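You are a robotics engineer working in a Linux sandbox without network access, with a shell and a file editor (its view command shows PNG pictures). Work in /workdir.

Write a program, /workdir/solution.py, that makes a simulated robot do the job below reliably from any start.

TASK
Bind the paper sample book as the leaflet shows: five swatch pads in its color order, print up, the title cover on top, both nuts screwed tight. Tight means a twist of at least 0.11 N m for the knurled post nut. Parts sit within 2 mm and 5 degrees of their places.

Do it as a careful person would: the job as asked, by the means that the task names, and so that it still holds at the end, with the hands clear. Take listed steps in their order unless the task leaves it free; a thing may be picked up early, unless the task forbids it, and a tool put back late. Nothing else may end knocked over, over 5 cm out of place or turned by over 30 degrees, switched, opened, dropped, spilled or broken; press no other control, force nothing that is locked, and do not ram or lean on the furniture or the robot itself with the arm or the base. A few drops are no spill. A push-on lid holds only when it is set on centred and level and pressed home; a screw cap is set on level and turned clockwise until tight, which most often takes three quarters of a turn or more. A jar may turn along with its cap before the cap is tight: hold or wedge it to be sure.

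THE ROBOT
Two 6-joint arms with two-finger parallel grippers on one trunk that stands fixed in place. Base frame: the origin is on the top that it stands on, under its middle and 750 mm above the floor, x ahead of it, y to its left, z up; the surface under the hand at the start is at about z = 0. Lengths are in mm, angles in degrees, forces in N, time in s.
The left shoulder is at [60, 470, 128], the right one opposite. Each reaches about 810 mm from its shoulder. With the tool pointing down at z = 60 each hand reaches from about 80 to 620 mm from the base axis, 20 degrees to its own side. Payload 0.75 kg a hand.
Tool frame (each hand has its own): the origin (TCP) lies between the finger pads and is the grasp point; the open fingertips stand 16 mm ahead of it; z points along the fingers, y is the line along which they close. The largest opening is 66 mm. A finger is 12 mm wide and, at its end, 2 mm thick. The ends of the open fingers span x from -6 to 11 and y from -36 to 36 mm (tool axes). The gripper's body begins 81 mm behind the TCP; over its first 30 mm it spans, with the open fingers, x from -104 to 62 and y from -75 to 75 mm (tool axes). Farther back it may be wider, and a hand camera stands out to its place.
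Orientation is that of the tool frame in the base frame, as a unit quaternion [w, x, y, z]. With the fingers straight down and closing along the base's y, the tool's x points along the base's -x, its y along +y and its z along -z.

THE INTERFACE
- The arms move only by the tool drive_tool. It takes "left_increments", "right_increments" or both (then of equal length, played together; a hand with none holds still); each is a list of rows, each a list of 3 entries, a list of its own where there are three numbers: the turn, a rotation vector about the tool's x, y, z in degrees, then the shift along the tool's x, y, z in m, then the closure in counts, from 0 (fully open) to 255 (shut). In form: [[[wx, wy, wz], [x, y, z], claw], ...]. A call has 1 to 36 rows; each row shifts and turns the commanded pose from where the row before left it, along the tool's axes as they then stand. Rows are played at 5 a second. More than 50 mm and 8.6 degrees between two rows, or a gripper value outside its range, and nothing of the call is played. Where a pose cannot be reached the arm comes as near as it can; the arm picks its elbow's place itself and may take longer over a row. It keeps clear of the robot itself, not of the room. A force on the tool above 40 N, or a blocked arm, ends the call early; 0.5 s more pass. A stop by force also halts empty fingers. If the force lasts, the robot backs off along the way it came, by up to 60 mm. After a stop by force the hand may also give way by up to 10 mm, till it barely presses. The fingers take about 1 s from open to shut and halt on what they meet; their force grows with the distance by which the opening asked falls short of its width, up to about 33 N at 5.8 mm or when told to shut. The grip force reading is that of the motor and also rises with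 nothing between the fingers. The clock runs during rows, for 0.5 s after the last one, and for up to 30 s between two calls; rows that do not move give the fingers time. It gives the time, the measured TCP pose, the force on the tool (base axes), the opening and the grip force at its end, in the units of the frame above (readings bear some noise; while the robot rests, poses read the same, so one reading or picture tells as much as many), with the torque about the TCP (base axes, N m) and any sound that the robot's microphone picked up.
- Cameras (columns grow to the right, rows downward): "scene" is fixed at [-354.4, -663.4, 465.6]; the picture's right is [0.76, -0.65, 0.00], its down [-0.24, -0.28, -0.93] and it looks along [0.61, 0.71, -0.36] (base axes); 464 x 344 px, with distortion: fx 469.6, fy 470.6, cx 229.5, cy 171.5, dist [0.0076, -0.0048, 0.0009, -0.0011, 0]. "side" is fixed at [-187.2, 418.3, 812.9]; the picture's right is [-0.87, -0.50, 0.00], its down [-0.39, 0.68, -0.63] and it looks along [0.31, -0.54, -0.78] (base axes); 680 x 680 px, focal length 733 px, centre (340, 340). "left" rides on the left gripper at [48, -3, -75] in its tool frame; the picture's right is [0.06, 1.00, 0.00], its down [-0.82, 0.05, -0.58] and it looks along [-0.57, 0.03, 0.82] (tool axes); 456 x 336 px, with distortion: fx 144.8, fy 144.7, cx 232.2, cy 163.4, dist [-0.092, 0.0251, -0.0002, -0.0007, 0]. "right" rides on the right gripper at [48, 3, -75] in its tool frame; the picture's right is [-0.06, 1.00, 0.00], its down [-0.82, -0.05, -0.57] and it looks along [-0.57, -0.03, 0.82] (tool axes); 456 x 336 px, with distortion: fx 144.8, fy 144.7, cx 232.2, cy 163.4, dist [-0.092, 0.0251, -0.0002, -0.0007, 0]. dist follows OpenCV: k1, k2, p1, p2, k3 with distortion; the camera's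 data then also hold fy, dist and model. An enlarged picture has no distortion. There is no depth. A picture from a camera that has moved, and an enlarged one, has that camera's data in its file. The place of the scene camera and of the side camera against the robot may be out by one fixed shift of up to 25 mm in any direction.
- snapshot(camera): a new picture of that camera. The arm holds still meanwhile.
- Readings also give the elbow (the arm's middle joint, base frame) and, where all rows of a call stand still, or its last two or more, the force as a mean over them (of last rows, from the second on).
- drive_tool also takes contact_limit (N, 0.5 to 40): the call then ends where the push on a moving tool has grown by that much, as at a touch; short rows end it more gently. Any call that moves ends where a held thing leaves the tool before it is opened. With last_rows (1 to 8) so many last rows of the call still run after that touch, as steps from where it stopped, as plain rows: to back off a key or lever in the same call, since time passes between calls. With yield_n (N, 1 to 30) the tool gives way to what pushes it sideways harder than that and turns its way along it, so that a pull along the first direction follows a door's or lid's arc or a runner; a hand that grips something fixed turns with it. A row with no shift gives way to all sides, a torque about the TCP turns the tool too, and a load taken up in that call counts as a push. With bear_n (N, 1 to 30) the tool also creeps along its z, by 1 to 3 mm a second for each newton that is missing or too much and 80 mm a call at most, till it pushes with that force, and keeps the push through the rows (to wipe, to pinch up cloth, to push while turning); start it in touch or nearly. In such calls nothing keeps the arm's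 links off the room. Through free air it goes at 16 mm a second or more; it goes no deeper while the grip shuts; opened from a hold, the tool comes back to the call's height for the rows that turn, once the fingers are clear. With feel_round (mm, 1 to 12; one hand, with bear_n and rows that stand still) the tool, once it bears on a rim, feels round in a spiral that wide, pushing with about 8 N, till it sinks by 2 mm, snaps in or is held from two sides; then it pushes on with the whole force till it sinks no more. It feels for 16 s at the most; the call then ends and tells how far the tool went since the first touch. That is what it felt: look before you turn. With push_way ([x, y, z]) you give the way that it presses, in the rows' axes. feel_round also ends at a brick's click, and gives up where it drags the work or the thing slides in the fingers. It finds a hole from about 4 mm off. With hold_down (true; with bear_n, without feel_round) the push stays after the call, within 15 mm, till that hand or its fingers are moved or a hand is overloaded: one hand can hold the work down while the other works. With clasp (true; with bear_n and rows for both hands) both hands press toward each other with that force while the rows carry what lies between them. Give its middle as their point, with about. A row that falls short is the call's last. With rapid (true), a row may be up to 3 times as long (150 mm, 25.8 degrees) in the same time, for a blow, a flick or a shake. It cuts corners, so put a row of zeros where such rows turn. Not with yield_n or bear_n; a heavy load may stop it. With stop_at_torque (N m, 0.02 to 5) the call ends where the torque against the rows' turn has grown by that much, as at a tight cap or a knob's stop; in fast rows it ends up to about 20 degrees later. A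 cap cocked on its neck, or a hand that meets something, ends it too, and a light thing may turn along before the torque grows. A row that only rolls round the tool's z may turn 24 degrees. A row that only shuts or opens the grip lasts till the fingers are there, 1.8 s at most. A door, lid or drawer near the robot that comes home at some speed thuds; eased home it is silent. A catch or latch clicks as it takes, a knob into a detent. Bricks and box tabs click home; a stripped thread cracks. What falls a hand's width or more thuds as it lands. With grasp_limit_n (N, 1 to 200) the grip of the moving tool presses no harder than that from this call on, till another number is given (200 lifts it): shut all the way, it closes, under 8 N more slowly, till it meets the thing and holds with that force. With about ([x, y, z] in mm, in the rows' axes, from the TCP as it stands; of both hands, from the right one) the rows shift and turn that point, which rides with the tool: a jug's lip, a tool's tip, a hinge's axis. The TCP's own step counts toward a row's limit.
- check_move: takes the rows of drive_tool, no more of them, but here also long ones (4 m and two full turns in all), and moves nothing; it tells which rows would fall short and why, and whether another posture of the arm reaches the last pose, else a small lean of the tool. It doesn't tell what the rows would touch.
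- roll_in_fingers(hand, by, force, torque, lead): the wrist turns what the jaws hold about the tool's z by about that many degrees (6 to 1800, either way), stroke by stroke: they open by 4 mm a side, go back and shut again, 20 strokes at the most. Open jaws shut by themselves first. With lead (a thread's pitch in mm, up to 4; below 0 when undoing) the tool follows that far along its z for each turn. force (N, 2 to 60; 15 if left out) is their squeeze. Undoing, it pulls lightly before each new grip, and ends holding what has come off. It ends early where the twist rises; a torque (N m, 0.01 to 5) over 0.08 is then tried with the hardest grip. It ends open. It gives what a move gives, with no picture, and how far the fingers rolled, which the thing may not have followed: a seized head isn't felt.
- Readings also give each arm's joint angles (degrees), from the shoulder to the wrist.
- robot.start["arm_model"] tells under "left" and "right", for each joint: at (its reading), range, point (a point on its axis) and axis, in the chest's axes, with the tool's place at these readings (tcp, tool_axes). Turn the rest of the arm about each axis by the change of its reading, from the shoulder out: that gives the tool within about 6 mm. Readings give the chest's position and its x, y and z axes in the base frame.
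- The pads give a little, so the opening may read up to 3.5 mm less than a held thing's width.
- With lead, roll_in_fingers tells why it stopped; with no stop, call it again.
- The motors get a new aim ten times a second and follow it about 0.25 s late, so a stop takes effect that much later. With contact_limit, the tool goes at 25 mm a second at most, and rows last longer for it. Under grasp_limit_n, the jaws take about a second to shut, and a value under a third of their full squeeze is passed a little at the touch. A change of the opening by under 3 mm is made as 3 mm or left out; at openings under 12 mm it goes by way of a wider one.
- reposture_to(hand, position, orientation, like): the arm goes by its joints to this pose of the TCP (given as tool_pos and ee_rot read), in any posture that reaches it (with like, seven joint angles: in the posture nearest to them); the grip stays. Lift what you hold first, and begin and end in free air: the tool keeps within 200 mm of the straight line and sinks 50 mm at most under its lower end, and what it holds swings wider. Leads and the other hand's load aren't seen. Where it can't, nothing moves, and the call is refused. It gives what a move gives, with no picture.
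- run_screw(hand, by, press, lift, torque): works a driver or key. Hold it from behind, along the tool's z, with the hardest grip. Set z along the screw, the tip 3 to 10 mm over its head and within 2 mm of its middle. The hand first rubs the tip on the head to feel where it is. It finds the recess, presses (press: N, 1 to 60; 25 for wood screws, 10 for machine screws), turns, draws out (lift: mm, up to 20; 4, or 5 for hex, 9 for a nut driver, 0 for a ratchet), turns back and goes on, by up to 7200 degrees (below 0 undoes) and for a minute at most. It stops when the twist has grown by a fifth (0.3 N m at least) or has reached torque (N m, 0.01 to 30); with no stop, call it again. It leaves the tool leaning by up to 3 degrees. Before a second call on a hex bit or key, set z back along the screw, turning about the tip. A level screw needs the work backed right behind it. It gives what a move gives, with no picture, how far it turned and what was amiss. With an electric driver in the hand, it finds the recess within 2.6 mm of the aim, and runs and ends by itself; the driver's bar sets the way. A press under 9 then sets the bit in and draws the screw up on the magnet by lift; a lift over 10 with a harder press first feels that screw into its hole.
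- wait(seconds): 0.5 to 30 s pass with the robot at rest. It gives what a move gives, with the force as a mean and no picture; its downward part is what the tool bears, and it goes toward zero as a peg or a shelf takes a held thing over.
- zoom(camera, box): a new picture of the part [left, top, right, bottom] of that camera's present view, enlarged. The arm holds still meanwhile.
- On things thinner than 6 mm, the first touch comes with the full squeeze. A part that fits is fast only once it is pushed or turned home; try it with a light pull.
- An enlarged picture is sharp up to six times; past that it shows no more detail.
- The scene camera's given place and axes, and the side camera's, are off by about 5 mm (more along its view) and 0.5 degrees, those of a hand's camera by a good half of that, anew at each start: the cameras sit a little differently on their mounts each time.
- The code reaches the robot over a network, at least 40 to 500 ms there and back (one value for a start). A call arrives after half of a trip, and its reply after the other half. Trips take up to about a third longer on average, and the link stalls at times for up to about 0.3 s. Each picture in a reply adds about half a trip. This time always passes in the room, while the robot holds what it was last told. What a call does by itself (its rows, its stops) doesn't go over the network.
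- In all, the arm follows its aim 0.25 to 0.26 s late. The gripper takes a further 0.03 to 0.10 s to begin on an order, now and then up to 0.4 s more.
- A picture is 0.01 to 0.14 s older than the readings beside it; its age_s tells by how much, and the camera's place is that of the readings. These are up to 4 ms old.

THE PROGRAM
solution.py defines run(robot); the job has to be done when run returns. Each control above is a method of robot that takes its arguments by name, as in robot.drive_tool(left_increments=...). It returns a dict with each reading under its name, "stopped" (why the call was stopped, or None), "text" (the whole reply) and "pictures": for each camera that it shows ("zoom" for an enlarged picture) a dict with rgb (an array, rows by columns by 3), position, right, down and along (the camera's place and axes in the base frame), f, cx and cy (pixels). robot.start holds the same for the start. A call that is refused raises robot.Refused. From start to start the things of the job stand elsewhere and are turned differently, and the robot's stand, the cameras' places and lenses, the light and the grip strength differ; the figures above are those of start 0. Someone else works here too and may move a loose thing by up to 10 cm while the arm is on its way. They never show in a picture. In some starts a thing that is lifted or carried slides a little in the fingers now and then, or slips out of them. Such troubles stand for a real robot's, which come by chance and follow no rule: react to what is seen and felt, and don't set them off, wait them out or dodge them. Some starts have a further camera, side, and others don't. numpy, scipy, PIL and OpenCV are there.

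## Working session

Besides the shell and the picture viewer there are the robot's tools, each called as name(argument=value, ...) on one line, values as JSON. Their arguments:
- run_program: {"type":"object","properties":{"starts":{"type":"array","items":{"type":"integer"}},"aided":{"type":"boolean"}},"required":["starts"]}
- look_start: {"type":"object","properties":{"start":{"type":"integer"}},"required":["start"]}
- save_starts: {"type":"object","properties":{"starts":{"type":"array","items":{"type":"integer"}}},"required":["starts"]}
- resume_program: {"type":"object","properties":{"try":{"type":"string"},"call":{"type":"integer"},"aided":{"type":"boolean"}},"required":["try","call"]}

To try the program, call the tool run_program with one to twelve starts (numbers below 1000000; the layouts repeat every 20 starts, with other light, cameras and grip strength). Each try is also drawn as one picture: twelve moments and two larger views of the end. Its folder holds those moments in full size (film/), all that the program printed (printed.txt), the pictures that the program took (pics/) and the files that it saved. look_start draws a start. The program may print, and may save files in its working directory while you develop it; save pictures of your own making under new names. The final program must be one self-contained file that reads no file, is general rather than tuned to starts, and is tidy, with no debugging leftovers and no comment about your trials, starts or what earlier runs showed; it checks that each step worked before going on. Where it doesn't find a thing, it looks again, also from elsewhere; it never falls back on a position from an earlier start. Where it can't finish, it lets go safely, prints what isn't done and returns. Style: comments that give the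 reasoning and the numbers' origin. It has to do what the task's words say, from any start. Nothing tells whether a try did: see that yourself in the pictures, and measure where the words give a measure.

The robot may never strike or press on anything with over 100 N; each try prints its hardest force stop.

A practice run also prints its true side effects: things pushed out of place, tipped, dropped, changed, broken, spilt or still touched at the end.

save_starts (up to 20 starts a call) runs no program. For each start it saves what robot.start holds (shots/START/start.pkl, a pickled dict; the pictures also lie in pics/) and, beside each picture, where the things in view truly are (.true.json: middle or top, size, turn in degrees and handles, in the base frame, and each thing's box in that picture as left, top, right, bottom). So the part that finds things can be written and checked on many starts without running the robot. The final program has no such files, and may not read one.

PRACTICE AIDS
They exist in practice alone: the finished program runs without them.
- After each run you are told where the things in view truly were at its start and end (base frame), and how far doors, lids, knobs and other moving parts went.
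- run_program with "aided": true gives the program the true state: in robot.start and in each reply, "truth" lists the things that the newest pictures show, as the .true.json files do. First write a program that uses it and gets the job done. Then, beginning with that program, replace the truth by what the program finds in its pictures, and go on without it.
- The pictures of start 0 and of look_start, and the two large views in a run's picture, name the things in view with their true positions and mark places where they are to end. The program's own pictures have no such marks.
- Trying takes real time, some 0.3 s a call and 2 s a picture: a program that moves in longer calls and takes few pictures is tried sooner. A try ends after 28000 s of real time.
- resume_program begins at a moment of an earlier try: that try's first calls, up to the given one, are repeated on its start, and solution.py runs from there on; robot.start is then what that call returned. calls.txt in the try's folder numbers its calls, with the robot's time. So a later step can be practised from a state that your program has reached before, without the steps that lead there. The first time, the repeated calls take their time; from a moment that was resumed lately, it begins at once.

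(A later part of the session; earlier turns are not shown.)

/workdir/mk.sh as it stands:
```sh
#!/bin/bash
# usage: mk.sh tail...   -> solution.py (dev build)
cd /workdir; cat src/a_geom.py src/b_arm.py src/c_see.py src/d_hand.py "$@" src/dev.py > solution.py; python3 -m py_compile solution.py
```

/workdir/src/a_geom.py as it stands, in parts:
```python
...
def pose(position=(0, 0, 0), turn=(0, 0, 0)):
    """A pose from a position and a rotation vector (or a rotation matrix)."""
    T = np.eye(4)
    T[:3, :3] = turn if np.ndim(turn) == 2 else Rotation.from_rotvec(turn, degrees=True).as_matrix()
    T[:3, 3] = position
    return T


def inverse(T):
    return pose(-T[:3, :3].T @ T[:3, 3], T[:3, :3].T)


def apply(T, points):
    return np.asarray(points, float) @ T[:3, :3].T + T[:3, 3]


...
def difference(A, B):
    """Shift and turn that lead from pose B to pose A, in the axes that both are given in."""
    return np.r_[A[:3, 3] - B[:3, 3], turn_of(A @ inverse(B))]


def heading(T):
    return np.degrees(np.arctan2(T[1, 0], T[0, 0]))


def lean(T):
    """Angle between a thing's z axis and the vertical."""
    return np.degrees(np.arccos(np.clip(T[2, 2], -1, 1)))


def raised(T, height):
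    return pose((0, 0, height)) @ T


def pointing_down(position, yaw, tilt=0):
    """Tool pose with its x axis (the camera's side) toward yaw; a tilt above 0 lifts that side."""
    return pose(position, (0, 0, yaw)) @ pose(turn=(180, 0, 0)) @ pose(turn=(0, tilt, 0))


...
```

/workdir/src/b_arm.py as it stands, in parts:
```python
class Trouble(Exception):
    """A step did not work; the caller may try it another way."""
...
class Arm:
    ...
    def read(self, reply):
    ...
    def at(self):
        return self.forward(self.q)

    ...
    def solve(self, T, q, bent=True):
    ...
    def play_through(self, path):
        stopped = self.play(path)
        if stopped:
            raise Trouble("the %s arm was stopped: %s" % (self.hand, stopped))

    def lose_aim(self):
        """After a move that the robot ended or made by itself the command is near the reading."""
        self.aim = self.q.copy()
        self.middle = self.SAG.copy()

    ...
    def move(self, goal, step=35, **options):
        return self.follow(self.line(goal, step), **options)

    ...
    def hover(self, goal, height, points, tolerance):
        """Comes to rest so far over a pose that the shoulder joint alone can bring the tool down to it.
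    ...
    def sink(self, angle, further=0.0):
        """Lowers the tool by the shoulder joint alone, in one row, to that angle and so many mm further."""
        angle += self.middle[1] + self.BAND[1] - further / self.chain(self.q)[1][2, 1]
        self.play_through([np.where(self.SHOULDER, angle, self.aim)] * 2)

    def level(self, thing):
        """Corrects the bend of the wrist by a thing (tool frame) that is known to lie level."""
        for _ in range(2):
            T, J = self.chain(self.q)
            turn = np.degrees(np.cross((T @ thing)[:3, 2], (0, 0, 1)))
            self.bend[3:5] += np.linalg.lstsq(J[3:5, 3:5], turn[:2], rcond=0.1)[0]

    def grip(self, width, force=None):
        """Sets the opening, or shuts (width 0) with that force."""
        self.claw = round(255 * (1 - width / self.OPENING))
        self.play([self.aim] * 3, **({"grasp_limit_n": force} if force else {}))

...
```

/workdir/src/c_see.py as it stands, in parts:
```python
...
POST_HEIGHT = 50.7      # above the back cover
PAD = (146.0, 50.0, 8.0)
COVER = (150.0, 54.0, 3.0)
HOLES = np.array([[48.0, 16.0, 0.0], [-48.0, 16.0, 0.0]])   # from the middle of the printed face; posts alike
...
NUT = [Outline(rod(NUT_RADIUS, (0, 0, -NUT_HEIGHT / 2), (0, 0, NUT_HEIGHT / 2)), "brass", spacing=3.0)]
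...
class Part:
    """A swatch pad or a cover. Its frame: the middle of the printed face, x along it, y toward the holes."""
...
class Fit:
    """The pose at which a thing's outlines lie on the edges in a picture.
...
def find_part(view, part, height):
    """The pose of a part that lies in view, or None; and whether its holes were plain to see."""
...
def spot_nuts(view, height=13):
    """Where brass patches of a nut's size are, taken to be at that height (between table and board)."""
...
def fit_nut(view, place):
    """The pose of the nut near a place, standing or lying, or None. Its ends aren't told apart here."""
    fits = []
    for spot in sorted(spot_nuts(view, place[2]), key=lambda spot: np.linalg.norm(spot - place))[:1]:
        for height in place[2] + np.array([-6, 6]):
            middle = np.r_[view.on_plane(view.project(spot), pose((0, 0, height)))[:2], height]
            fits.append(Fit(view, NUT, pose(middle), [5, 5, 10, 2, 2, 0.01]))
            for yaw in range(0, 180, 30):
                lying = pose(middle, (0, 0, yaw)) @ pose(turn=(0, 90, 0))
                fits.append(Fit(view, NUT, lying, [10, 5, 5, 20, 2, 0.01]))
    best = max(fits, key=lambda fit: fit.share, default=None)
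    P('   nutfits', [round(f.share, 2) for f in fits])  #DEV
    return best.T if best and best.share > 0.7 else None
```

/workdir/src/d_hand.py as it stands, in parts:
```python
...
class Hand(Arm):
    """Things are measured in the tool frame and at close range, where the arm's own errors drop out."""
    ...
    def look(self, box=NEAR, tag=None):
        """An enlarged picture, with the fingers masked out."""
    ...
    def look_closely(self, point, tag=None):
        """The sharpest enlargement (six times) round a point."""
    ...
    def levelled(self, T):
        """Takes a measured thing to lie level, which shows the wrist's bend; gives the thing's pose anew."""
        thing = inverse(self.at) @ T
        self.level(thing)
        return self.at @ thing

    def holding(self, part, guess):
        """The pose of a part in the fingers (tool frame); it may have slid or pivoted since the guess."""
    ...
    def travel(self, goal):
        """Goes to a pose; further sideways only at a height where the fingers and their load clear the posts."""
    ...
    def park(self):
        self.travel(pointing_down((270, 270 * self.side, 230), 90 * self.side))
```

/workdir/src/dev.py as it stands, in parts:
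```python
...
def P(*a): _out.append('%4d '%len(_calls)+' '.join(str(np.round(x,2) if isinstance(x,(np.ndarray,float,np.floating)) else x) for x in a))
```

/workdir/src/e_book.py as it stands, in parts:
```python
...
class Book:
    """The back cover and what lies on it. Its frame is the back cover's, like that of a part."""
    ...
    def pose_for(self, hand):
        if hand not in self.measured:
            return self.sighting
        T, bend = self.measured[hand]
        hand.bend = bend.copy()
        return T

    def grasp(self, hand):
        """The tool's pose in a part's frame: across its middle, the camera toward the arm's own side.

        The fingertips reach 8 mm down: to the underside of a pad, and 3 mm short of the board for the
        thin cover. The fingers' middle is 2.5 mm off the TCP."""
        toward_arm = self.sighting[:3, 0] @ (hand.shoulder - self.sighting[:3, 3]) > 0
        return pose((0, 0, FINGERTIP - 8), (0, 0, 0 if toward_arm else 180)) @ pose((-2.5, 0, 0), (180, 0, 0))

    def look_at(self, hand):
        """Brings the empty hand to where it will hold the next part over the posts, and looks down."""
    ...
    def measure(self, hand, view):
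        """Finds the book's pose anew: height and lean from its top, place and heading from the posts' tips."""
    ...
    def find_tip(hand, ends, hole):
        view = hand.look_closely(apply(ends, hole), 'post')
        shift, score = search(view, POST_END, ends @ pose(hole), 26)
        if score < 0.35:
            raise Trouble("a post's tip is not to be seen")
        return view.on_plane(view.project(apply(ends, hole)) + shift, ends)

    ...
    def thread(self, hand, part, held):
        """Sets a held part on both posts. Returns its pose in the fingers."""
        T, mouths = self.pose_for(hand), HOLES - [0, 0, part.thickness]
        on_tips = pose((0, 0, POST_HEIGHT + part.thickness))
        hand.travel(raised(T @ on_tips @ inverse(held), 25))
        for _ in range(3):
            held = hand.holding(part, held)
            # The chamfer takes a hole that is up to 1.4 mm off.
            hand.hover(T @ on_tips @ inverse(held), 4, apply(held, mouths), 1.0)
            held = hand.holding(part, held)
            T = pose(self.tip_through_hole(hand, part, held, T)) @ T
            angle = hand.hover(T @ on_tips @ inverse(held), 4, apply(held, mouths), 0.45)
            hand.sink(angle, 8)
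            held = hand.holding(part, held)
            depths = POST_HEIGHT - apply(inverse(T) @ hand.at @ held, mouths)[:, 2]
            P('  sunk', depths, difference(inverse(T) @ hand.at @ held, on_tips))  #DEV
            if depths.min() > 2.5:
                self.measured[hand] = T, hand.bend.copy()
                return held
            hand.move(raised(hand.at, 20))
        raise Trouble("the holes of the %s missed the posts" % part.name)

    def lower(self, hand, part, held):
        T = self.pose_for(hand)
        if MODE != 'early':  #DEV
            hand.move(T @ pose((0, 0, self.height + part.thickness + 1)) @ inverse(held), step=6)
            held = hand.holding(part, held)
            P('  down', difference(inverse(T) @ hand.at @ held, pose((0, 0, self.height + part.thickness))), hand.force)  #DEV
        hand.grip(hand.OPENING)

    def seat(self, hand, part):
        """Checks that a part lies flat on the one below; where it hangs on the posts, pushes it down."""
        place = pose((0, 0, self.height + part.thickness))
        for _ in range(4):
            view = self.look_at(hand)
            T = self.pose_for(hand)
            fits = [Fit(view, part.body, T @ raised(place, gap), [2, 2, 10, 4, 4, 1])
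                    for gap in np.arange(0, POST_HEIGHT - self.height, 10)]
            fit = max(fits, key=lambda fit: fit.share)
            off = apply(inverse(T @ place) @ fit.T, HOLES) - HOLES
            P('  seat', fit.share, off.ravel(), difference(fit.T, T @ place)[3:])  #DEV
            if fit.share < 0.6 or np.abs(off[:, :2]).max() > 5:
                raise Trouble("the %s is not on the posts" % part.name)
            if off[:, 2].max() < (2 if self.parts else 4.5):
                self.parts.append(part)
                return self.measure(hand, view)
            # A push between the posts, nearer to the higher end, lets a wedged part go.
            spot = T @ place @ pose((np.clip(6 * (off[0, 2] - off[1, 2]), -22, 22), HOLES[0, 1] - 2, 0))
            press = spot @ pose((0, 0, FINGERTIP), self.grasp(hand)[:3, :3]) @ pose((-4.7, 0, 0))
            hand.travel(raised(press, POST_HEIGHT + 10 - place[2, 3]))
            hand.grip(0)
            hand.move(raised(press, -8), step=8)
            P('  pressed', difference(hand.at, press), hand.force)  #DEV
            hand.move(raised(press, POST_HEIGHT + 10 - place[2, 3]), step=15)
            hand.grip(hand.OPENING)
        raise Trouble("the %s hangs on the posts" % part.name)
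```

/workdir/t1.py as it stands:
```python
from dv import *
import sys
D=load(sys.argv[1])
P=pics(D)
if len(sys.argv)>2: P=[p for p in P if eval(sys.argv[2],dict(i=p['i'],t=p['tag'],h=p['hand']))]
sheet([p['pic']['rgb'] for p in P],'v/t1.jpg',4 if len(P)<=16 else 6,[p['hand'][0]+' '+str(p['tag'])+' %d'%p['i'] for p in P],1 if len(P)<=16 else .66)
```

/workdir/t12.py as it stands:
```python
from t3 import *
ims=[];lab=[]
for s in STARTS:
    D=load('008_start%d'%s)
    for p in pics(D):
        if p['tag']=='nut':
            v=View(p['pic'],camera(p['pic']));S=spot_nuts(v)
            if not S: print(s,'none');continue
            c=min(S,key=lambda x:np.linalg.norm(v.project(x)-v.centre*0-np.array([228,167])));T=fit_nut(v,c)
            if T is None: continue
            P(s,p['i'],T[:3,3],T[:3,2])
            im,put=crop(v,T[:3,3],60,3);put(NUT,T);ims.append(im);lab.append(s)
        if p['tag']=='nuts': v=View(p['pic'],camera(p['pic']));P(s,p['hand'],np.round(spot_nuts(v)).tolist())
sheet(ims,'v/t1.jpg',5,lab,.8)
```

View /workdir/v/t1.jpg

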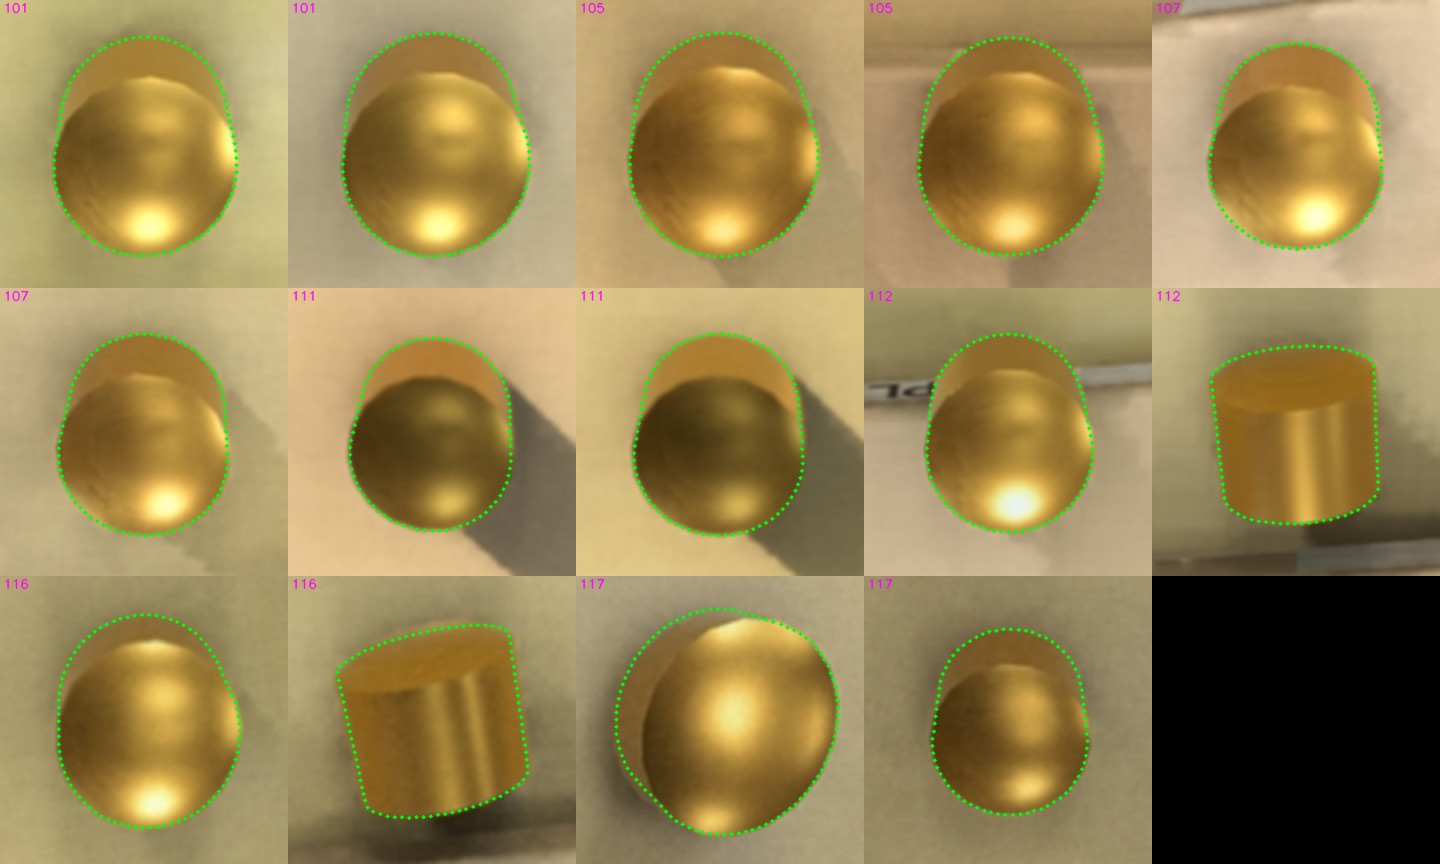

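```bash
cd /workdir && sed -i 's/\[5, 5, 10, 2, 2, 0.01\]/[5, 5, 10, 6, 6, 0.01]/; s/\[10, 5, 5, 20, 2, 0.01\]/[10, 5, 5, 20, 6, 0.01]/' src/c_see.py && python3 t12.py | grep -v "right" | cut -c1-60 | paste - - | cut -c1-140
python3 - <<'E'
s=open('src/b_arm.py').read()
s=s.replace('''    def level(self, thing):''','''    def shake_toward(self, goal):
        """Leans toward a near pose that something may block, while the wrist circles and comes to rest.

        The arm's spring is 0.75 N for each mm that the goal lies beyond the block; the circles are 2 mm wide."""
        q = self.solve(goal, self.q)
        rest = q + self.middle + np.sign(q - self.q) * self.BAND * [0, 1, 1, 0, 0, 0]
        phase = np.radians(72 * np.arange(12))[:, None]
        circles = np.c_[np.zeros((12, 3)), 0.9 * np.cos(phase), 0.9 * np.sin(phase), 1.2 * np.sin(0.7 * phase)]
        self.play_through(rest + circles * np.clip(np.linspace(2, 0, 12), 0, 1)[:, None])

    def level(self, thing):''')
open('src/b_arm.py','w').write(s)
s=open('src/e_book.py').read()
old=s[s.index('    def lower('):s.index('    def seat(')]
new='''    def lower(self, hand, part, held):
        """Brings a threaded part down and lets go.

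        The holes' rims can catch where the thread ends, and a hard push then wedges the part; so it goes
        in steps of 7 mm, which push with about 5 N, and is shaken on the way."""
        place, stalls = self.pose_for(hand) @ pose((0, 0, self.height + part.thickness)), 0
        while stalls < 4:
            goal = place @ inverse(held)
            gap = (hand.at - goal)[2, 3]
            if gap < 0.5 or (gap < 2 and stalls):
                break
            hand.shake_toward(raised(goal, gap - 7))
            P('    step', gap, difference(hand.at, goal), hand.force)  #DEV
            if (hand.at - goal)[2, 3] > gap - 2:
                stalls += 1
                held = hand.holding(part, held)
        held = hand.holding(part, held)  #DEV
        P('  down', difference(hand.at @ held, place), hand.force)  #DEV
        hand.grip(hand.OPENING)

'''
s=s.replace(old,new).replace("hand.sink(angle, 8)","hand.sink(angle, 6)").replace("depths.min() > 2.5","depths.min() > 2.0")
open('src/e_book.py','w').write(s)
E
cat > src/x7.py <<'E'
FORCE=25
def pick(hand,part,T,G):
    for k in range(5):
        hand.travel(raised(T@G,52))
        view=hand.look(tag='part')
        new,sure=find_part(view,part,T[2,3])
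        if new is None: raise Trouble('lost')
        if sure: new=hand.levelled(Fit(view,part.body+part.holes,new,[3]*6,(4,2.5,2.5)).T)
        d=difference(new,T);T=new;P('  part',d,sure)
        if sure and np.linalg.norm(d[:2])<14 and abs(d[5])<10: break
    hand.sink(hand.hover(T@G,14,np.array([[48.,0,0],[-48,0,0]]),1.5))
    hand.grip(0,FORCE);held=inverse(hand.at)@T;P('  grip',difference(hand.at,T@G),hand.reply[hand.hand+'_grip_force'],hand.width)
    hand.move(raised(hand.at,hand.CLEAR-hand.at[2,3]),step=15)
    return held
def nut(a,book,p,hole,torque):
    T=book.pose_for(a);yaw=heading(T)-90
    for k in range(5):
        a.travel(pointing_down(p+[0,0,55],yaw))
        S=spot_nuts(a.look(tag='nutwide'),p[2]);new=min(S,key=lambda s:np.linalg.norm(s-p));d=np.linalg.norm((new-p)[:2]);p=new
        if d<10: break
    N=fit_nut(a.look_closely(p,'nut'),p);P('  nut',N[:3,3],N[:3,2])
    if lean(N)>30:
        for y,t in((yaw,-15),(yaw+180,-15),(yaw+180,0)):
            a.travel(raised(pointing_down(N[:3,3],y,t)@pose((0,0,-45)),10));a.look_closely(N[:3,3],'lying')
        return
    a.grip(38)
    G=pointing_down(N[:3,3]+[0,0,12],yaw)
    a.sink(a.hover(G,18,np.array([[0,0,12.]]),1.0))
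    P('  at nut',difference(a.at,G));a.look_closely(N[:3,3],'atnut')
    a.grip(0,25);held=inverse(a.at)@N;P('  grip',a.width,held[:3,3])
    a.move(raised(a.at,a.CLEAR-a.at[2,3]),step=15)
    tip=T@pose(hole+[0,0,POST_HEIGHT])
    def goal(): return pointing_down(tip[:3,3]+[0,0,7],yaw)@pose(-held[:3,3])
    a.travel(raised(goal(),30))
    f=Fit(a.look_closely(apply(a.at@held,[0,0,0]),'heldnut'),NUT,a.at@held,[3,3,4,4,4,.01]);held=inverse(a.at)@f.T;P('  held nut',f.share,held[:3,3],held[:3,2])
    a.hover(goal(),28,apply(held,[[0,0,-7]]),1.0)
    off=book.find_tip(a,T@pose((0,0,POST_HEIGHT)),hole)-hole;P('  tip',off);tip=tip@pose(off)
    ang=a.hover(goal(),4,apply(held,[[0,0,-7]]),.5)
    a.sink(ang,5);P('  sunk',difference(a.at,goal()),a.force)
    a.shake_toward(raised(goal(),-8));P('  shaken',difference(a.at,goal()),a.force)
    def see(tag):
        f=Fit(a.look_closely(apply(a.at@held,[0,0,0]),tag),NUT,a.at@held,[3,3,4,4,4,.01]);P('  '+tag,f.share,apply(inverse(tip)@f.T,[0,0,-7]),(inverse(a.at)@f.T)[:3,3],f.T[:3,2])
    see('onpost')
    for k in range(6):
        r=a.robot.roll_in_fingers(hand=a.hand,by=540,force=15,torque=torque,lead=0.8);a.read(r);a.lose_aim();a.claw=round(255*(1-a.width/66))
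        P('  roll',difference(a.at,goal()),a.width,r['stopped'],[l for l in r['text'].split('\n') if not l.startswith(('left_','right_','chest'))])
        see('rolled')
        if 'twist' in r['text'] and 'no stop' not in r['text'] and r['stopped']: break
    a.grip(45);a.move(raised(a.at,50),step=15);a.grip(66);a.look(tag='done')
def run(robot):
    H={h:Hand(robot,h) for h in('left','right')}
    truth={t['name']:t for t in robot.start['truth']}
    nuts=[np.array(t['centre']) for t in robot.start['truth'] if 'nut' in t['name']]
    def tp(n,z=None):
        t=truth[n];return pose((*t['centre'][:2],z or t['foot_top_z'][1]),(0,0,t['yaw']))
    for a in H.values(): a.park();a.look(tag='survey')
    book=Book(tp('back cover',15));last=None
    for name,h in(('purple','left'),('green','left'),('yellow','right'),('orange','right'),('red','left'),('title','right')):
        a=H[h];P(name,a.reply['clock'])
        if last is not a:
            if last: last.park()
            book.measure(a,book.look_at(a))
        last=a
        part=Part(name,'navy',COVER) if name=='title' else Part(name,name,PAD)
        held=pick(a,part,tp('title cover' if name=='title' else name+' swatch pad'),book.grasp(a))
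        held=book.thread(a,part,held)
        book.lower(a,part,held)
        book.seat(a,part)
    for p,hole,tq in zip(nuts,HOLES,(.16,.22)): nut(a,book,p,hole,tq)
    a.park()
E
./mk.sh src/e_book.py src/x7.py
```

```text
   nutfits [0.9, 0.41, 0.43, 0.43, 0.33, 0.41, 0.38, 0.9, 0.	101 64 [130.24  71.53   4.85] [ 0.02 -0.02  1.  ]
   nutfits [0.74, 0.33, 0.36, 0.33, 0.3, 0.4, 0.35, 0.74, 0.	101 71 [179.41  13.23  16.55] [ 0.02 -0.03  1.  ]
   nutfits [0.83, 0.4, 0.42, 0.35, 0.36, 0.37, 0.37, 0.82, 0	105 63 [  48.45 -130.78    4.21] [-0.01 -0.03  1.  ]
   nutfits [0.85, 0.41, 0.4, 0.36, 0.32, 0.3, 0.3, 0.83, 0.4	105 70 [ 124.8  -155.17   15.3 ] [-0.01 -0.03  1.  ]
   nutfits [0.81, 0.44, 0.34, 0.31, 0.27, 0.3, 0.46, 0.77, 0	107 65 [190.98 -87.09  15.16] [-0.03  0.03  1.  ]
   nutfits [0.88, 0.46, 0.39, 0.34, 0.37, 0.3, 0.42, 0.85, 0	107 72 [146.81 -64.16   4.02] [-0.04  0.04  1.  ]
110 none	   nutfits [0.65, 0.29, 0.47, 0.31, 0.42, 0.41, 0.37, 0.66, 
   nutfits [0.95, 0.47, 0.33, 0.39, 0.37, 0.36, 0.56, 0.95, 	111 68 [149.13 -27.66  15.78] [-0.06  0.03  1.  ]
   nutfits [0.96, 0.49, 0.36, 0.3, 0.27, 0.31, 0.46, 0.94, 0	111 75 [  95.33 -106.57    5.42] [-0.09  0.03  1.  ]
   nutfits [0.91, 0.34, 0.41, 0.34, 0.28, 0.32, 0.44, 0.91, 	112 63 [172.7   22.64  10.55] [-0.03  0.01  1.  ]
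   nutfits [0.33, 1.0, 1.0, 0.56, 0.51, 0.61, 0.99, 0.39, 0.	112 70 [158.96 -41.12  -1.21] [ 1.    0.05 -0.  ]
   nutfits [0.73, 0.33, 0.34, 0.47, 0.33, 0.33, 0.35, 0.72, 	116 64 [ 76.97 -51.31   1.73] [-0.04 -0.02  1.  ]
   nutfits [0.37, 0.9, 0.9, 0.46, 0.59, 0.56, 0.42, 0.25, 0.	116 71 [ 105.6  -147.24    1.57] [0.98 0.19 0.03]
   nutfits [0.9, 0.32, 0.31, 0.29, 0.3, 0.31, 0.23, 0.74, 0.	117 63 [  70.88 -143.31   -3.94] [-0.04  0.01  1.  ]
   nutfits [0.83, 0.43, 0.48, 0.32, 0.3, 0.36, 0.44, 0.86, 0	117 70 [  75.87 -139.33    0.05] [-0.12  0.04  0.99]
```

run_program(starts=[5,6], aided=true)

```text
start 5: the program ran to its end; ended at 846 s after 407 calls; force stops 0; side effects: none; picture: runs/017_start5/film.png
truly, at the start (base frame, mm): purple swatch pad middle [322.0, 190.0, 24.0], turned -87.0 degrees; green swatch pad middle [152.0, 181.0, 24.0], turned -87.0 degrees; yellow swatch pad middle [178.0, -269.0, 24.0], turned -87.0 degrees; orange swatch pad middle [348.0, -259.0, 24.0], turned 93.0 degrees; red swatch pad middle [237.0, 186.0, 24.0], turned 93.0 degrees; title cover middle [335.0, -34.0, 21.0], turned -87.0 degrees; knurled post nut middle [58.0, -139.0, 7.0], turned 139.0 degrees; knurled post nut middle [133.0, -164.0, 19.0], turned -37.0 degrees; white swatch pad middle [263.0, -264.0, 24.0], turned -87.0 degrees; leaflet middle [518.0, 11.0, 133.0], turned -90.0 degrees; sample book board middle [250.0, -39.0, 10.0], turned -87.0 degrees; back cover middle [225.0, -40.0, 38.0], turned -87.0 degrees
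truly, at the end (base frame, mm): purple swatch pad middle [226.0, -39.0, 18.0], turned -87.0 degrees; green swatch pad middle [226.0, -40.0, 26.0], turned -87.0 degrees; yellow swatch pad middle [226.0, -39.0, 34.0], turned -87.0 degrees; orange swatch pad middle [226.0, -39.0, 42.0], turned -87.0 degrees; red swatch pad middle [226.0, -39.0, 50.0], turned -87.0 degrees; title cover middle [226.0, -39.0, 56.0], turned -87.0 degrees; knurled post nut middle [90.0, -90.0, 7.0], turned 126.0 degrees; knurled post nut middle [239.0, 9.0, 69.0], turned 146.0 degrees; white swatch pad middle [263.0, -264.0, 24.0], turned -87.0 degrees; back cover middle [226.0, -40.0, 38.0], turned -87.0 degrees; sample book board middle [250.0, -39.0, 10.0], turned -87.0 degrees; leaflet middle [518.0, 11.0, 133.0], turned -90.0 degrees; tied bouquet middle [513.0, 622.0, 221.0], turned -90.0 degrees; glass jar middle [497.0, 615.0, 79.0], turned -90.0 degrees

start 6: the program ran to its end; ended at 718 s after 386 calls; force stops 0; side effects: none; picture: runs/017_start6/film.png
truly, at the start (base frame, mm): purple swatch pad middle [322.0, 190.0, 24.0], turned -87.0 degrees; green swatch pad middle [152.0, 181.0, 24.0], turned -87.0 degrees; yellow swatch pad middle [178.0, -269.0, 24.0], turned -87.0 degrees; orange swatch pad middle [348.0, -259.0, 24.0], turned 93.0 degrees; red swatch pad middle [237.0, 186.0, 24.0], turned 93.0 degrees; title cover middle [335.0, -34.0, 21.0], turned -87.0 degrees; knurled post nut middle [109.0, -140.0, 9.0], turned -102.0 degrees; knurled post nut middle [103.0, -80.0, 7.0], turned -18.0 degrees; white swatch pad middle [263.0, -264.0, 24.0], turned -87.0 degrees; leaflet middle [538.0, 66.0, 133.0], turned -86.0 degrees;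 sample book board middle [250.0, -39.0, 10.0], turned -87.0 degrees; back cover middle [225.0, -40.0, 38.0], turned -87.0 degrees
truly, at the end (base frame, mm): purple swatch pad middle [225.0, -41.0, 18.0], turned -86.0 degrees; green swatch pad middle [225.0, -41.0, 26.0], turned -86.0 degrees; yellow swatch pad middle [225.0, -41.0, 34.0], turned -86.0 degrees; orange swatch pad middle [225.0, -41.0, 42.0], turned -86.0 degrees; red swatch pad middle [225.0, -42.0, 50.0], turned -86.0 degrees; title cover middle [225.0, -42.0, 56.0], turned -86.0 degrees; knurled post nut middle [109.0, -140.0, 9.0], turned -102.0 degrees; knurled post nut middle [210.0, 14.0, 66.0], turned -149.0 degrees; white swatch pad middle [263.0, -264.0, 24.0], turned -87.0 degrees; back cover middle [225.0, -41.0, 38.0], turned -86.0 degrees; sample book board middle [250.0, -39.0, 10.0], turned -87.0 degrees; leaflet middle [538.0, 66.0, 133.0], turned -86.0 degrees; tied bouquet middle [513.0, 622.0, 221.0], turned -90.0 degrees; glass jar middle [497.0, 615.0, 79.0], turned -90.0 degrees
```

```bash
cd /workdir && for s in 5 6; do grep -h "sunk\|down\|press\|seat" runs/017_start$s/trace.txt | head -19 | cut -c1-100; sed -n '/nutfits/,$p' runs/017_start$s/trace.txt | cut -c1-330; done; python3 t1.py 017_start6 "t in('nut','lying','atnut','heldnut','onpost','rolled','done') or t=='post' and i>460"
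```

```text
  55   sunk [7.84 6.74] [-1.09 -0.72 -7.5   0.76  0.65 -0.15]
  65   down [-0.9  -1.23  0.86  0.75 -0.33 -0.35] [ 2.  -5.7 15.3]
  70   seat 0.95 [ 0.06 -0.48  3.45  0.07 -0.41  1.98] [-0.87 -0.61 -0.04]
 111   sunk [6.83 5.58] [-0.23  0.03 -6.3   0.35  0.74 -0.03]
 121   down [-0.66 -1.01  0.14  0.2  -0.48  0.35] [ 0.1  0.7 11.3]
 126   seat 0.98 [ 0.47  0.06  0.47  0.47 -0.61  0.91] [ 0.26 -0.28  0.4 ]
 199   sunk [3.3  3.42] [ 0.55  0.52 -2.72 -2.33 -0.08 -0.03]
 206   down [-0.68 -0.28 -0.46 -0.   -0.33 -0.01] [-1.2 -0.9  5.7]
 211   seat 0.99 [-0.03 -0.3   0.18 -0.03 -0.24 -0.06] [-0.14 -0.33 -0.03]
 250   sunk [5.29 6.71] [-0.18 -0.25 -6.12  0.43 -0.85 -0.07]
 256   down [ 0.48  1.91 -0.27  0.19 -0.69  0.02] [ 1.9  3.1 12.9]
 261   seat 1.0 [-1.94  1.12  0.06 -1.94  1.18  0.  ] [-0.04 -0.1  -0.04]
 314   sunk [4.41 3.79] [ 0.43 -0.36 -4.04 -0.23  0.37 -0.15]
 319   down [-0.18 -0.23  0.07  0.04 -0.02  0.09] [-4.  11.   0.3]
 324   seat 0.92 [ 0.32  0.15  0.04  0.33  0.31 -0.22] [-0.16  0.18 -0.1 ]
 375   sunk [6.71 8.06] [ 0.65  0.06 -7.26 -0.46 -0.81 -0.06]
 379   down [ 1.24  1.42  0.39 -0.19 -0.33 -0.  ] [1.5 3.1 0.8]
 384   seat 1.0 [-1.28  1.33  0.95 -1.28  1.42  0.17] [-0.45 -0.51 -0.05]
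 431   sunk [ 0.74  1.26 -2.79 -0.11  0.25  0.24] [-0.1 -1.3  3.5]
 396    nutfits [0.79, 0.25, 0.27, 0.29, 0.18, 0.26, 0.23, 0.79, 0.26, 0.29, 0.22, 0.21, 0.27, 0.32]
 396   nut [  51.59 -135.13    5.82] [-0.03 -0.    1.  ]
 402     hover 3 0.82 1.31
 403   at nut [ 0.71  0.73 -0.42  0.34  0.05 -0.21]
 407   grip 0.0 [ 0.62 -2.39 11.57]
 412   held nut 0.0 [ 0.62 -2.39 11.57] [ 0.03  0.   -1.  ]
 419     hover 6 0.64 0.99
 422   tip [-1.39  1.39  0.  ]
 430     hover 6 0.62 -0.0
 431   sunk [ 0.74  1.26 -2.79 -0.11  0.25  0.24] [-0.1 -1.3  3.5]
 432   shaken [ 0.94 -0.14 -6.39  0.25 -0.2  -0.19] [ 1.2  1.4 -2.5]
 435   onpost 0.0 [ 0.09  1.2  -6.4 ] [ 0.62 -2.39 11.57] [-0.03 -0.    1.  ]
 436   roll [ 0.94 -0.14 -6.39  0.25 -0.2  -0.19] 0.0 the jaws are shut, and hold nothing ['clock: 665.4', 'fingers rolled: 0.0', 'strokes: 0', 'stopped: the jaws are shut, and hold nothing']
 439   rolled 0.0 [ 0.09  1.2  -6.4 ] [ 0.62 -2.39 11.57] [-0.03 -0.    1.  ]
 440   roll [ 0.94 -0.14 -6.39  0.25 -0.2  -0.19] 0.0 the jaws are shut, and hold nothing ['clock: 669.9', 'fingers rolled: 0.0', 'strokes: 0', 'stopped: the jaws are shut, and hold nothing']
 443   rolled 0.0 [ 0.09  1.2  -6.4 ] [ 0.62 -2.39 11.57] [-0.03 -0.    1.  ]
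 444   roll [ 1.04 -0.14 -6.39  0.24 -0.2  -0.19] 0.0 the jaws are shut, and hold nothing ['clock: 674.4', 'fingers rolled: 0.0', 'strokes: 0', 'stopped: the jaws are shut, and hold nothing']
 447   rolled 0.0 [ 0.09  1.3  -6.4 ] [ 0.62 -2.39 11.57] [-0.03 -0.    1.  ]
 448   roll [ 1.04 -0.14 -6.39  0.24 -0.2  -0.19] 0.0 the jaws are shut, and hold nothing ['clock: 679.0', 'fingers rolled: 0.0', 'strokes: 0', 'stopped: the jaws are shut, and hold nothing']
 451   rolled 0.0 [ 0.09  1.3  -6.4 ] [ 0.62 -2.39 11.57] [-0.03 -0.    1.  ]
 452   roll [ 1.04 -0.14 -6.29  0.24 -0.2  -0.19] 0.0 the jaws are shut, and hold nothing ['clock: 683.5', 'fingers rolled: 0.0', 'strokes: 0', 'stopped: the jaws are shut, and hold nothing']
 455   rolled 0.0 [ 0.09  1.3  -6.3 ] [ 0.62 -2.39 11.57] [-0.03 -0.    1.  ]
 456   roll [ 1.04 -0.14 -6.29  0.24 -0.2  -0.19] 0.0 the jaws are shut, and hold nothing ['clock: 688.0', 'fingers rolled: 0.0', 'strokes: 0', 'stopped: the jaws are shut, and hold nothing']
 459   rolled 0.0 [ 0.09  1.3  -6.3 ] [ 0.62 -2.39 11.57] [-0.03 -0.    1.  ]
 472    nutfits [0.83, 0.25, 0.28, 0.26, 0.12, 0.26, 0.27, 0.83, 0.24, 0.3, 0.22, 0.2, 0.25, 0.29]
 472   nut [ 127.57 -159.68   17.37] [-0.03 -0.01  1.  ]
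 476     hover 1 0.16 1.05
 477   at nut [ 0.03  0.08 -0.37 -0.15 -0.04  0.33]
 481   grip 16.9 [ 0.24  0.06 11.53]
 486   held nut 0.76 [-0.47 -0.28 12.02] [ 0.02  0.02 -1.  ]
 490     hover 3 0.6 -0.13
 493   tip [-1.45 -3.16  0.  ]
 499     hover 4 0.12 -0.24
 500   sunk [-0.4  -0.83 -3.74 -0.39  0.13  0.08] [-3.6 -9.3  1.4]
 501   shaken [ 0.7  -0.23 -8.14 -0.16 -0.09 -0.13] [ 1.7  2.2 10. ]
 504   onpost 0.81 [ 0.17  1.65 -7.31] [-1.33 -0.28 11.19] [-0.01  0.    1.  ]
 505   roll [  1.4   -0.53   6.36  -0.89  -0.66 -61.77] 0.0 the grip shut on nothing ['clock: 805.3', 'fingers rolled: 198.0', 'strokes: 3', 'stopped: the grip shut on nothing']
 508   rolled 0.0 [1.33 0.87 6.38] [-0.47 -0.28 12.02] [0.01 0.04 1.  ]
 509   roll [  1.4   -0.53   6.36  -0.89  -0.66 -61.77] 0.0 the jaws are shut, and hold nothing ['clock: 809.9', 'fingers rolled: 0.0', 'strokes: 0', 'stopped: the jaws are shut, and hold nothing']
 512   rolled 0.0 [1.33 0.87 6.38] [-0.47 -0.28 12.02] [0.01 0.04 1.  ]
 513   roll [  1.4   -0.53   6.36  -0.89  -0.66 -61.77] 0.0 the jaws are shut, and hold nothing ['clock: 814.4', 'fingers rolled: 0.0', 'strokes: 0', 'stopped: the jaws are shut, and hold nothing']
 516   rolled 0.0 [1.33 0.87 6.38] [-0.47 -0.28 12.02] [0.01 0.04 1.  ]
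 517   roll [  1.4   -0.53   6.36  -0.89  -0.66 -61.77] 0.0 the jaws are shut, and hold nothing ['clock: 819.2', 'fingers rolled: 0.0', 'strokes: 0', 'stopped: the jaws are shut, and hold nothing']
 520   rolled 0.0 [1.33 0.87 6.38] [-0.47 -0.28 12.02] [0.01 0.04 1.  ]
 521   roll [  1.4   -0.53   6.36  -0.89  -0.66 -61.77] 0.0 the jaws are shut, and hold nothing ['clock: 823.7', 'fingers rolled: 0.0', 'strokes: 0', 'stopped: the jaws are shut, and hold nothing']
 524   rolled 0.0 [1.33 0.87 6.38] [-0.47 -0.28 12.02] [0.01 0.04 1.  ]
 525   roll [  1.4   -0.53   6.36  -0.89  -0.66 -61.77] 0.0 the jaws are shut, and hold nothing ['clock: 828.2', 'fingers rolled: 0.0', 'strokes: 0', 'stopped: the jaws are shut, and hold nothing']
 528   rolled 0.0 [1.33 0.87 6.38] [-0.47 -0.28 12.02] [0.01 0.04 1.  ]
  64   sunk [10.55  8.66] [-0.82  0.16 -9.44 -0.61  1.13  0.09]
  74   down [ 1.12 -0.97  0.85 -0.57 -0.25  0.19] [ 0.3 -0.8 14.4]
  79   seat 0.95 [1.86 0.11 3.66 1.9  0.15 0.83] [-1.67 -0.42 -0.02]
 127   sunk [10.22  9.23] [-0.99 -0.44 -9.7  -0.11  0.59  0.  ]
 134   down [-0.85  0.   -0.09  0.   -0.04  0.07] [-1.2  2.5 10.7]
 139   seat 0.96 [ 0.5  -1.28  0.3   0.5  -0.93  0.37] [ 0.04  0.06 -0.21]
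 195   sunk [5.93 6.87] [ 0.65 -0.51 -6.2  -0.72 -0.57  0.13]
 202   down [ 0.37  0.45 -0.46  0.17 -0.53 -0.15] [-2.5 -4.2 11.7]
 207   seat 0.97 [-0.41  0.38  0.04 -0.41  0.55 -0.1 ] [-0.09  0.03 -0.1 ]
 252   sunk [6.94 8.45] [ 0.3  -0.25 -7.72  0.08 -0.9  -0.08]
 258   down [ 0.35  1.38 -0.23  0.15 -0.26 -0.18] [-1.7 -1.8  7. ]
 263   seat 1.0 [-1.62  0.14 -0.11 -1.62  0.2  -0.07] [ 0.02 -0.15 -0.04]
 320   sunk [3.   2.76] [ 0.76  0.03 -2.79 -0.31  0.15  0.1 ]
 328   down [ 0.4  -1.73 -0.12  0.05  0.29  0.34] [ 0.   2.3 12.3]
 333   seat 0.88 [ 1.68  0.29 -0.19  1.68 -0.28 -0.12] [0.04 0.06 0.34]
 388   sunk [5.91 7.38] [ 0.81  0.   -6.36 -1.   -0.88 -0.02]
 392   down [ 0.06  1.2  -0.11  0.29 -0.1   0.17] [ 1.   4.7 -1.7]
 397   seat 1.0 [-1.59 -0.06 -0.66 -1.59 -0.33 -0.32] [0.21 0.07 0.16]
 470   sunk [-0.44 -0.24 -4.23 -0.77 -0.17 -0.06] [ -4.  -10.1   0.5]
 413    nutfits [0.33, 0.81, 0.1, 0.44, 0.24, 0.08, 0.81, 0.28, 0.81, 0.11, 0.38, 0.41, 0.11, 0.81]
 413   nut [ 101.06 -132.95    4.2 ] [-0.97  0.25 -0.05]
 443    nutfits [0.76, 0.3, 0.32, 0.3, 0.22, 0.25, 0.3, 0.76, 0.33, 0.32, 0.25, 0.24, 0.28, 0.33]
 443   nut [ 93.59 -72.8    3.5 ] [-0.02 -0.01  1.  ]
 448     hover 2 0.24 0.31
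 449   at nut [0.61 0.3  0.8  0.07 0.03 0.16]
 453   grip 16.0 [ 0.79  0.44 12.  ]
 458   held nut 0.83 [-1.36 -0.27 12.64] [ 0.02  0.02 -1.  ]
 459     hover 0 0.87 -1.14
 461   tip [-1.81 -3.13  0.  ]
 469     hover 6 0.62 1.09
 470   sunk [-0.44 -0.24 -4.23 -0.77 -0.17 -0.06] [ -4.  -10.1   0.5]
 471   shaken [-0.84  0.96 -3.73  0.61 -0.14 -0.26] [0.8 4.4 0.4]
 474   onpost 0.87 [-1.05 -0.55 -4.16] [-1.64 -0.27 13.07] [0.01 0.01 1.  ]
 475   roll [ 0.06  1.46 -3.93  0.84 -1.02  3.75] 0.0 the grip shut on nothing ['clock: 684.7', 'fingers rolled: 92.0', 'strokes: 2', 'stopped: the grip shut on nothing']
 478   rolled 0.0 [-1.71  0.57 -3.9 ] [-1.36 -0.27 12.64] [-0.03  0.    1.  ]
 479   roll [ 0.06  1.46 -3.93  0.84 -1.02  3.75] 0.0 the jaws are shut, and hold nothing ['clock: 688.6', 'fingers rolled: 0.0', 'strokes: 0', 'stopped: the jaws are shut, and hold nothing']
 482   rolled 0.0 [-1.71  0.57 -3.9 ] [-1.36 -0.27 12.64] [-0.03  0.    1.  ]
 483   roll [ 0.06  1.46 -3.93  0.84 -1.02  3.75] 0.0 the jaws are shut, and hold nothing ['clock: 692.5', 'fingers rolled: 0.0', 'strokes: 0', 'stopped: the jaws are shut, and hold nothing']
 486   rolled 0.0 [-1.71  0.57 -3.9 ] [-1.36 -0.27 12.64] [-0.03  0.    1.  ]
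 487   roll [ 0.06  1.46 -3.93  0.84 -1.02  3.75] 0.0 the jaws are shut, and hold nothing ['clock: 696.4', 'fingers rolled: 0.0', 'strokes: 0', 'stopped: the jaws are shut, and hold nothing']
 490   rolled 0.0 [-1.71  0.57 -3.9 ] [-1.36 -0.27 12.64] [-0.03  0.    1.  ]
 491   roll [ 0.06  1.46 -3.93  0.84 -1.02  3.75] 0.0 the jaws are shut, and hold nothing ['clock: 700.3', 'fingers rolled: 0.0', 'strokes: 0', 'stopped: the jaws are shut, and hold nothing']
 494   rolled 0.0 [-1.71  0.57 -3.9 ] [-1.36 -0.27 12.64] [-0.03  0.    1.  ]
 495   roll [ 0.06  1.46 -3.93  0.84 -1.02  3.75] 0.0 the jaws are shut, and hold nothing ['clock: 704.2', 'fingers rolled: 0.0', 'strokes: 0', 'stopped: the jaws are shut, and hold nothing']
 498   rolled 0.0 [-1.71  0.57 -3.9 ] [-1.36 -0.27 12.64] [-0.03  0.    1.  ]
```

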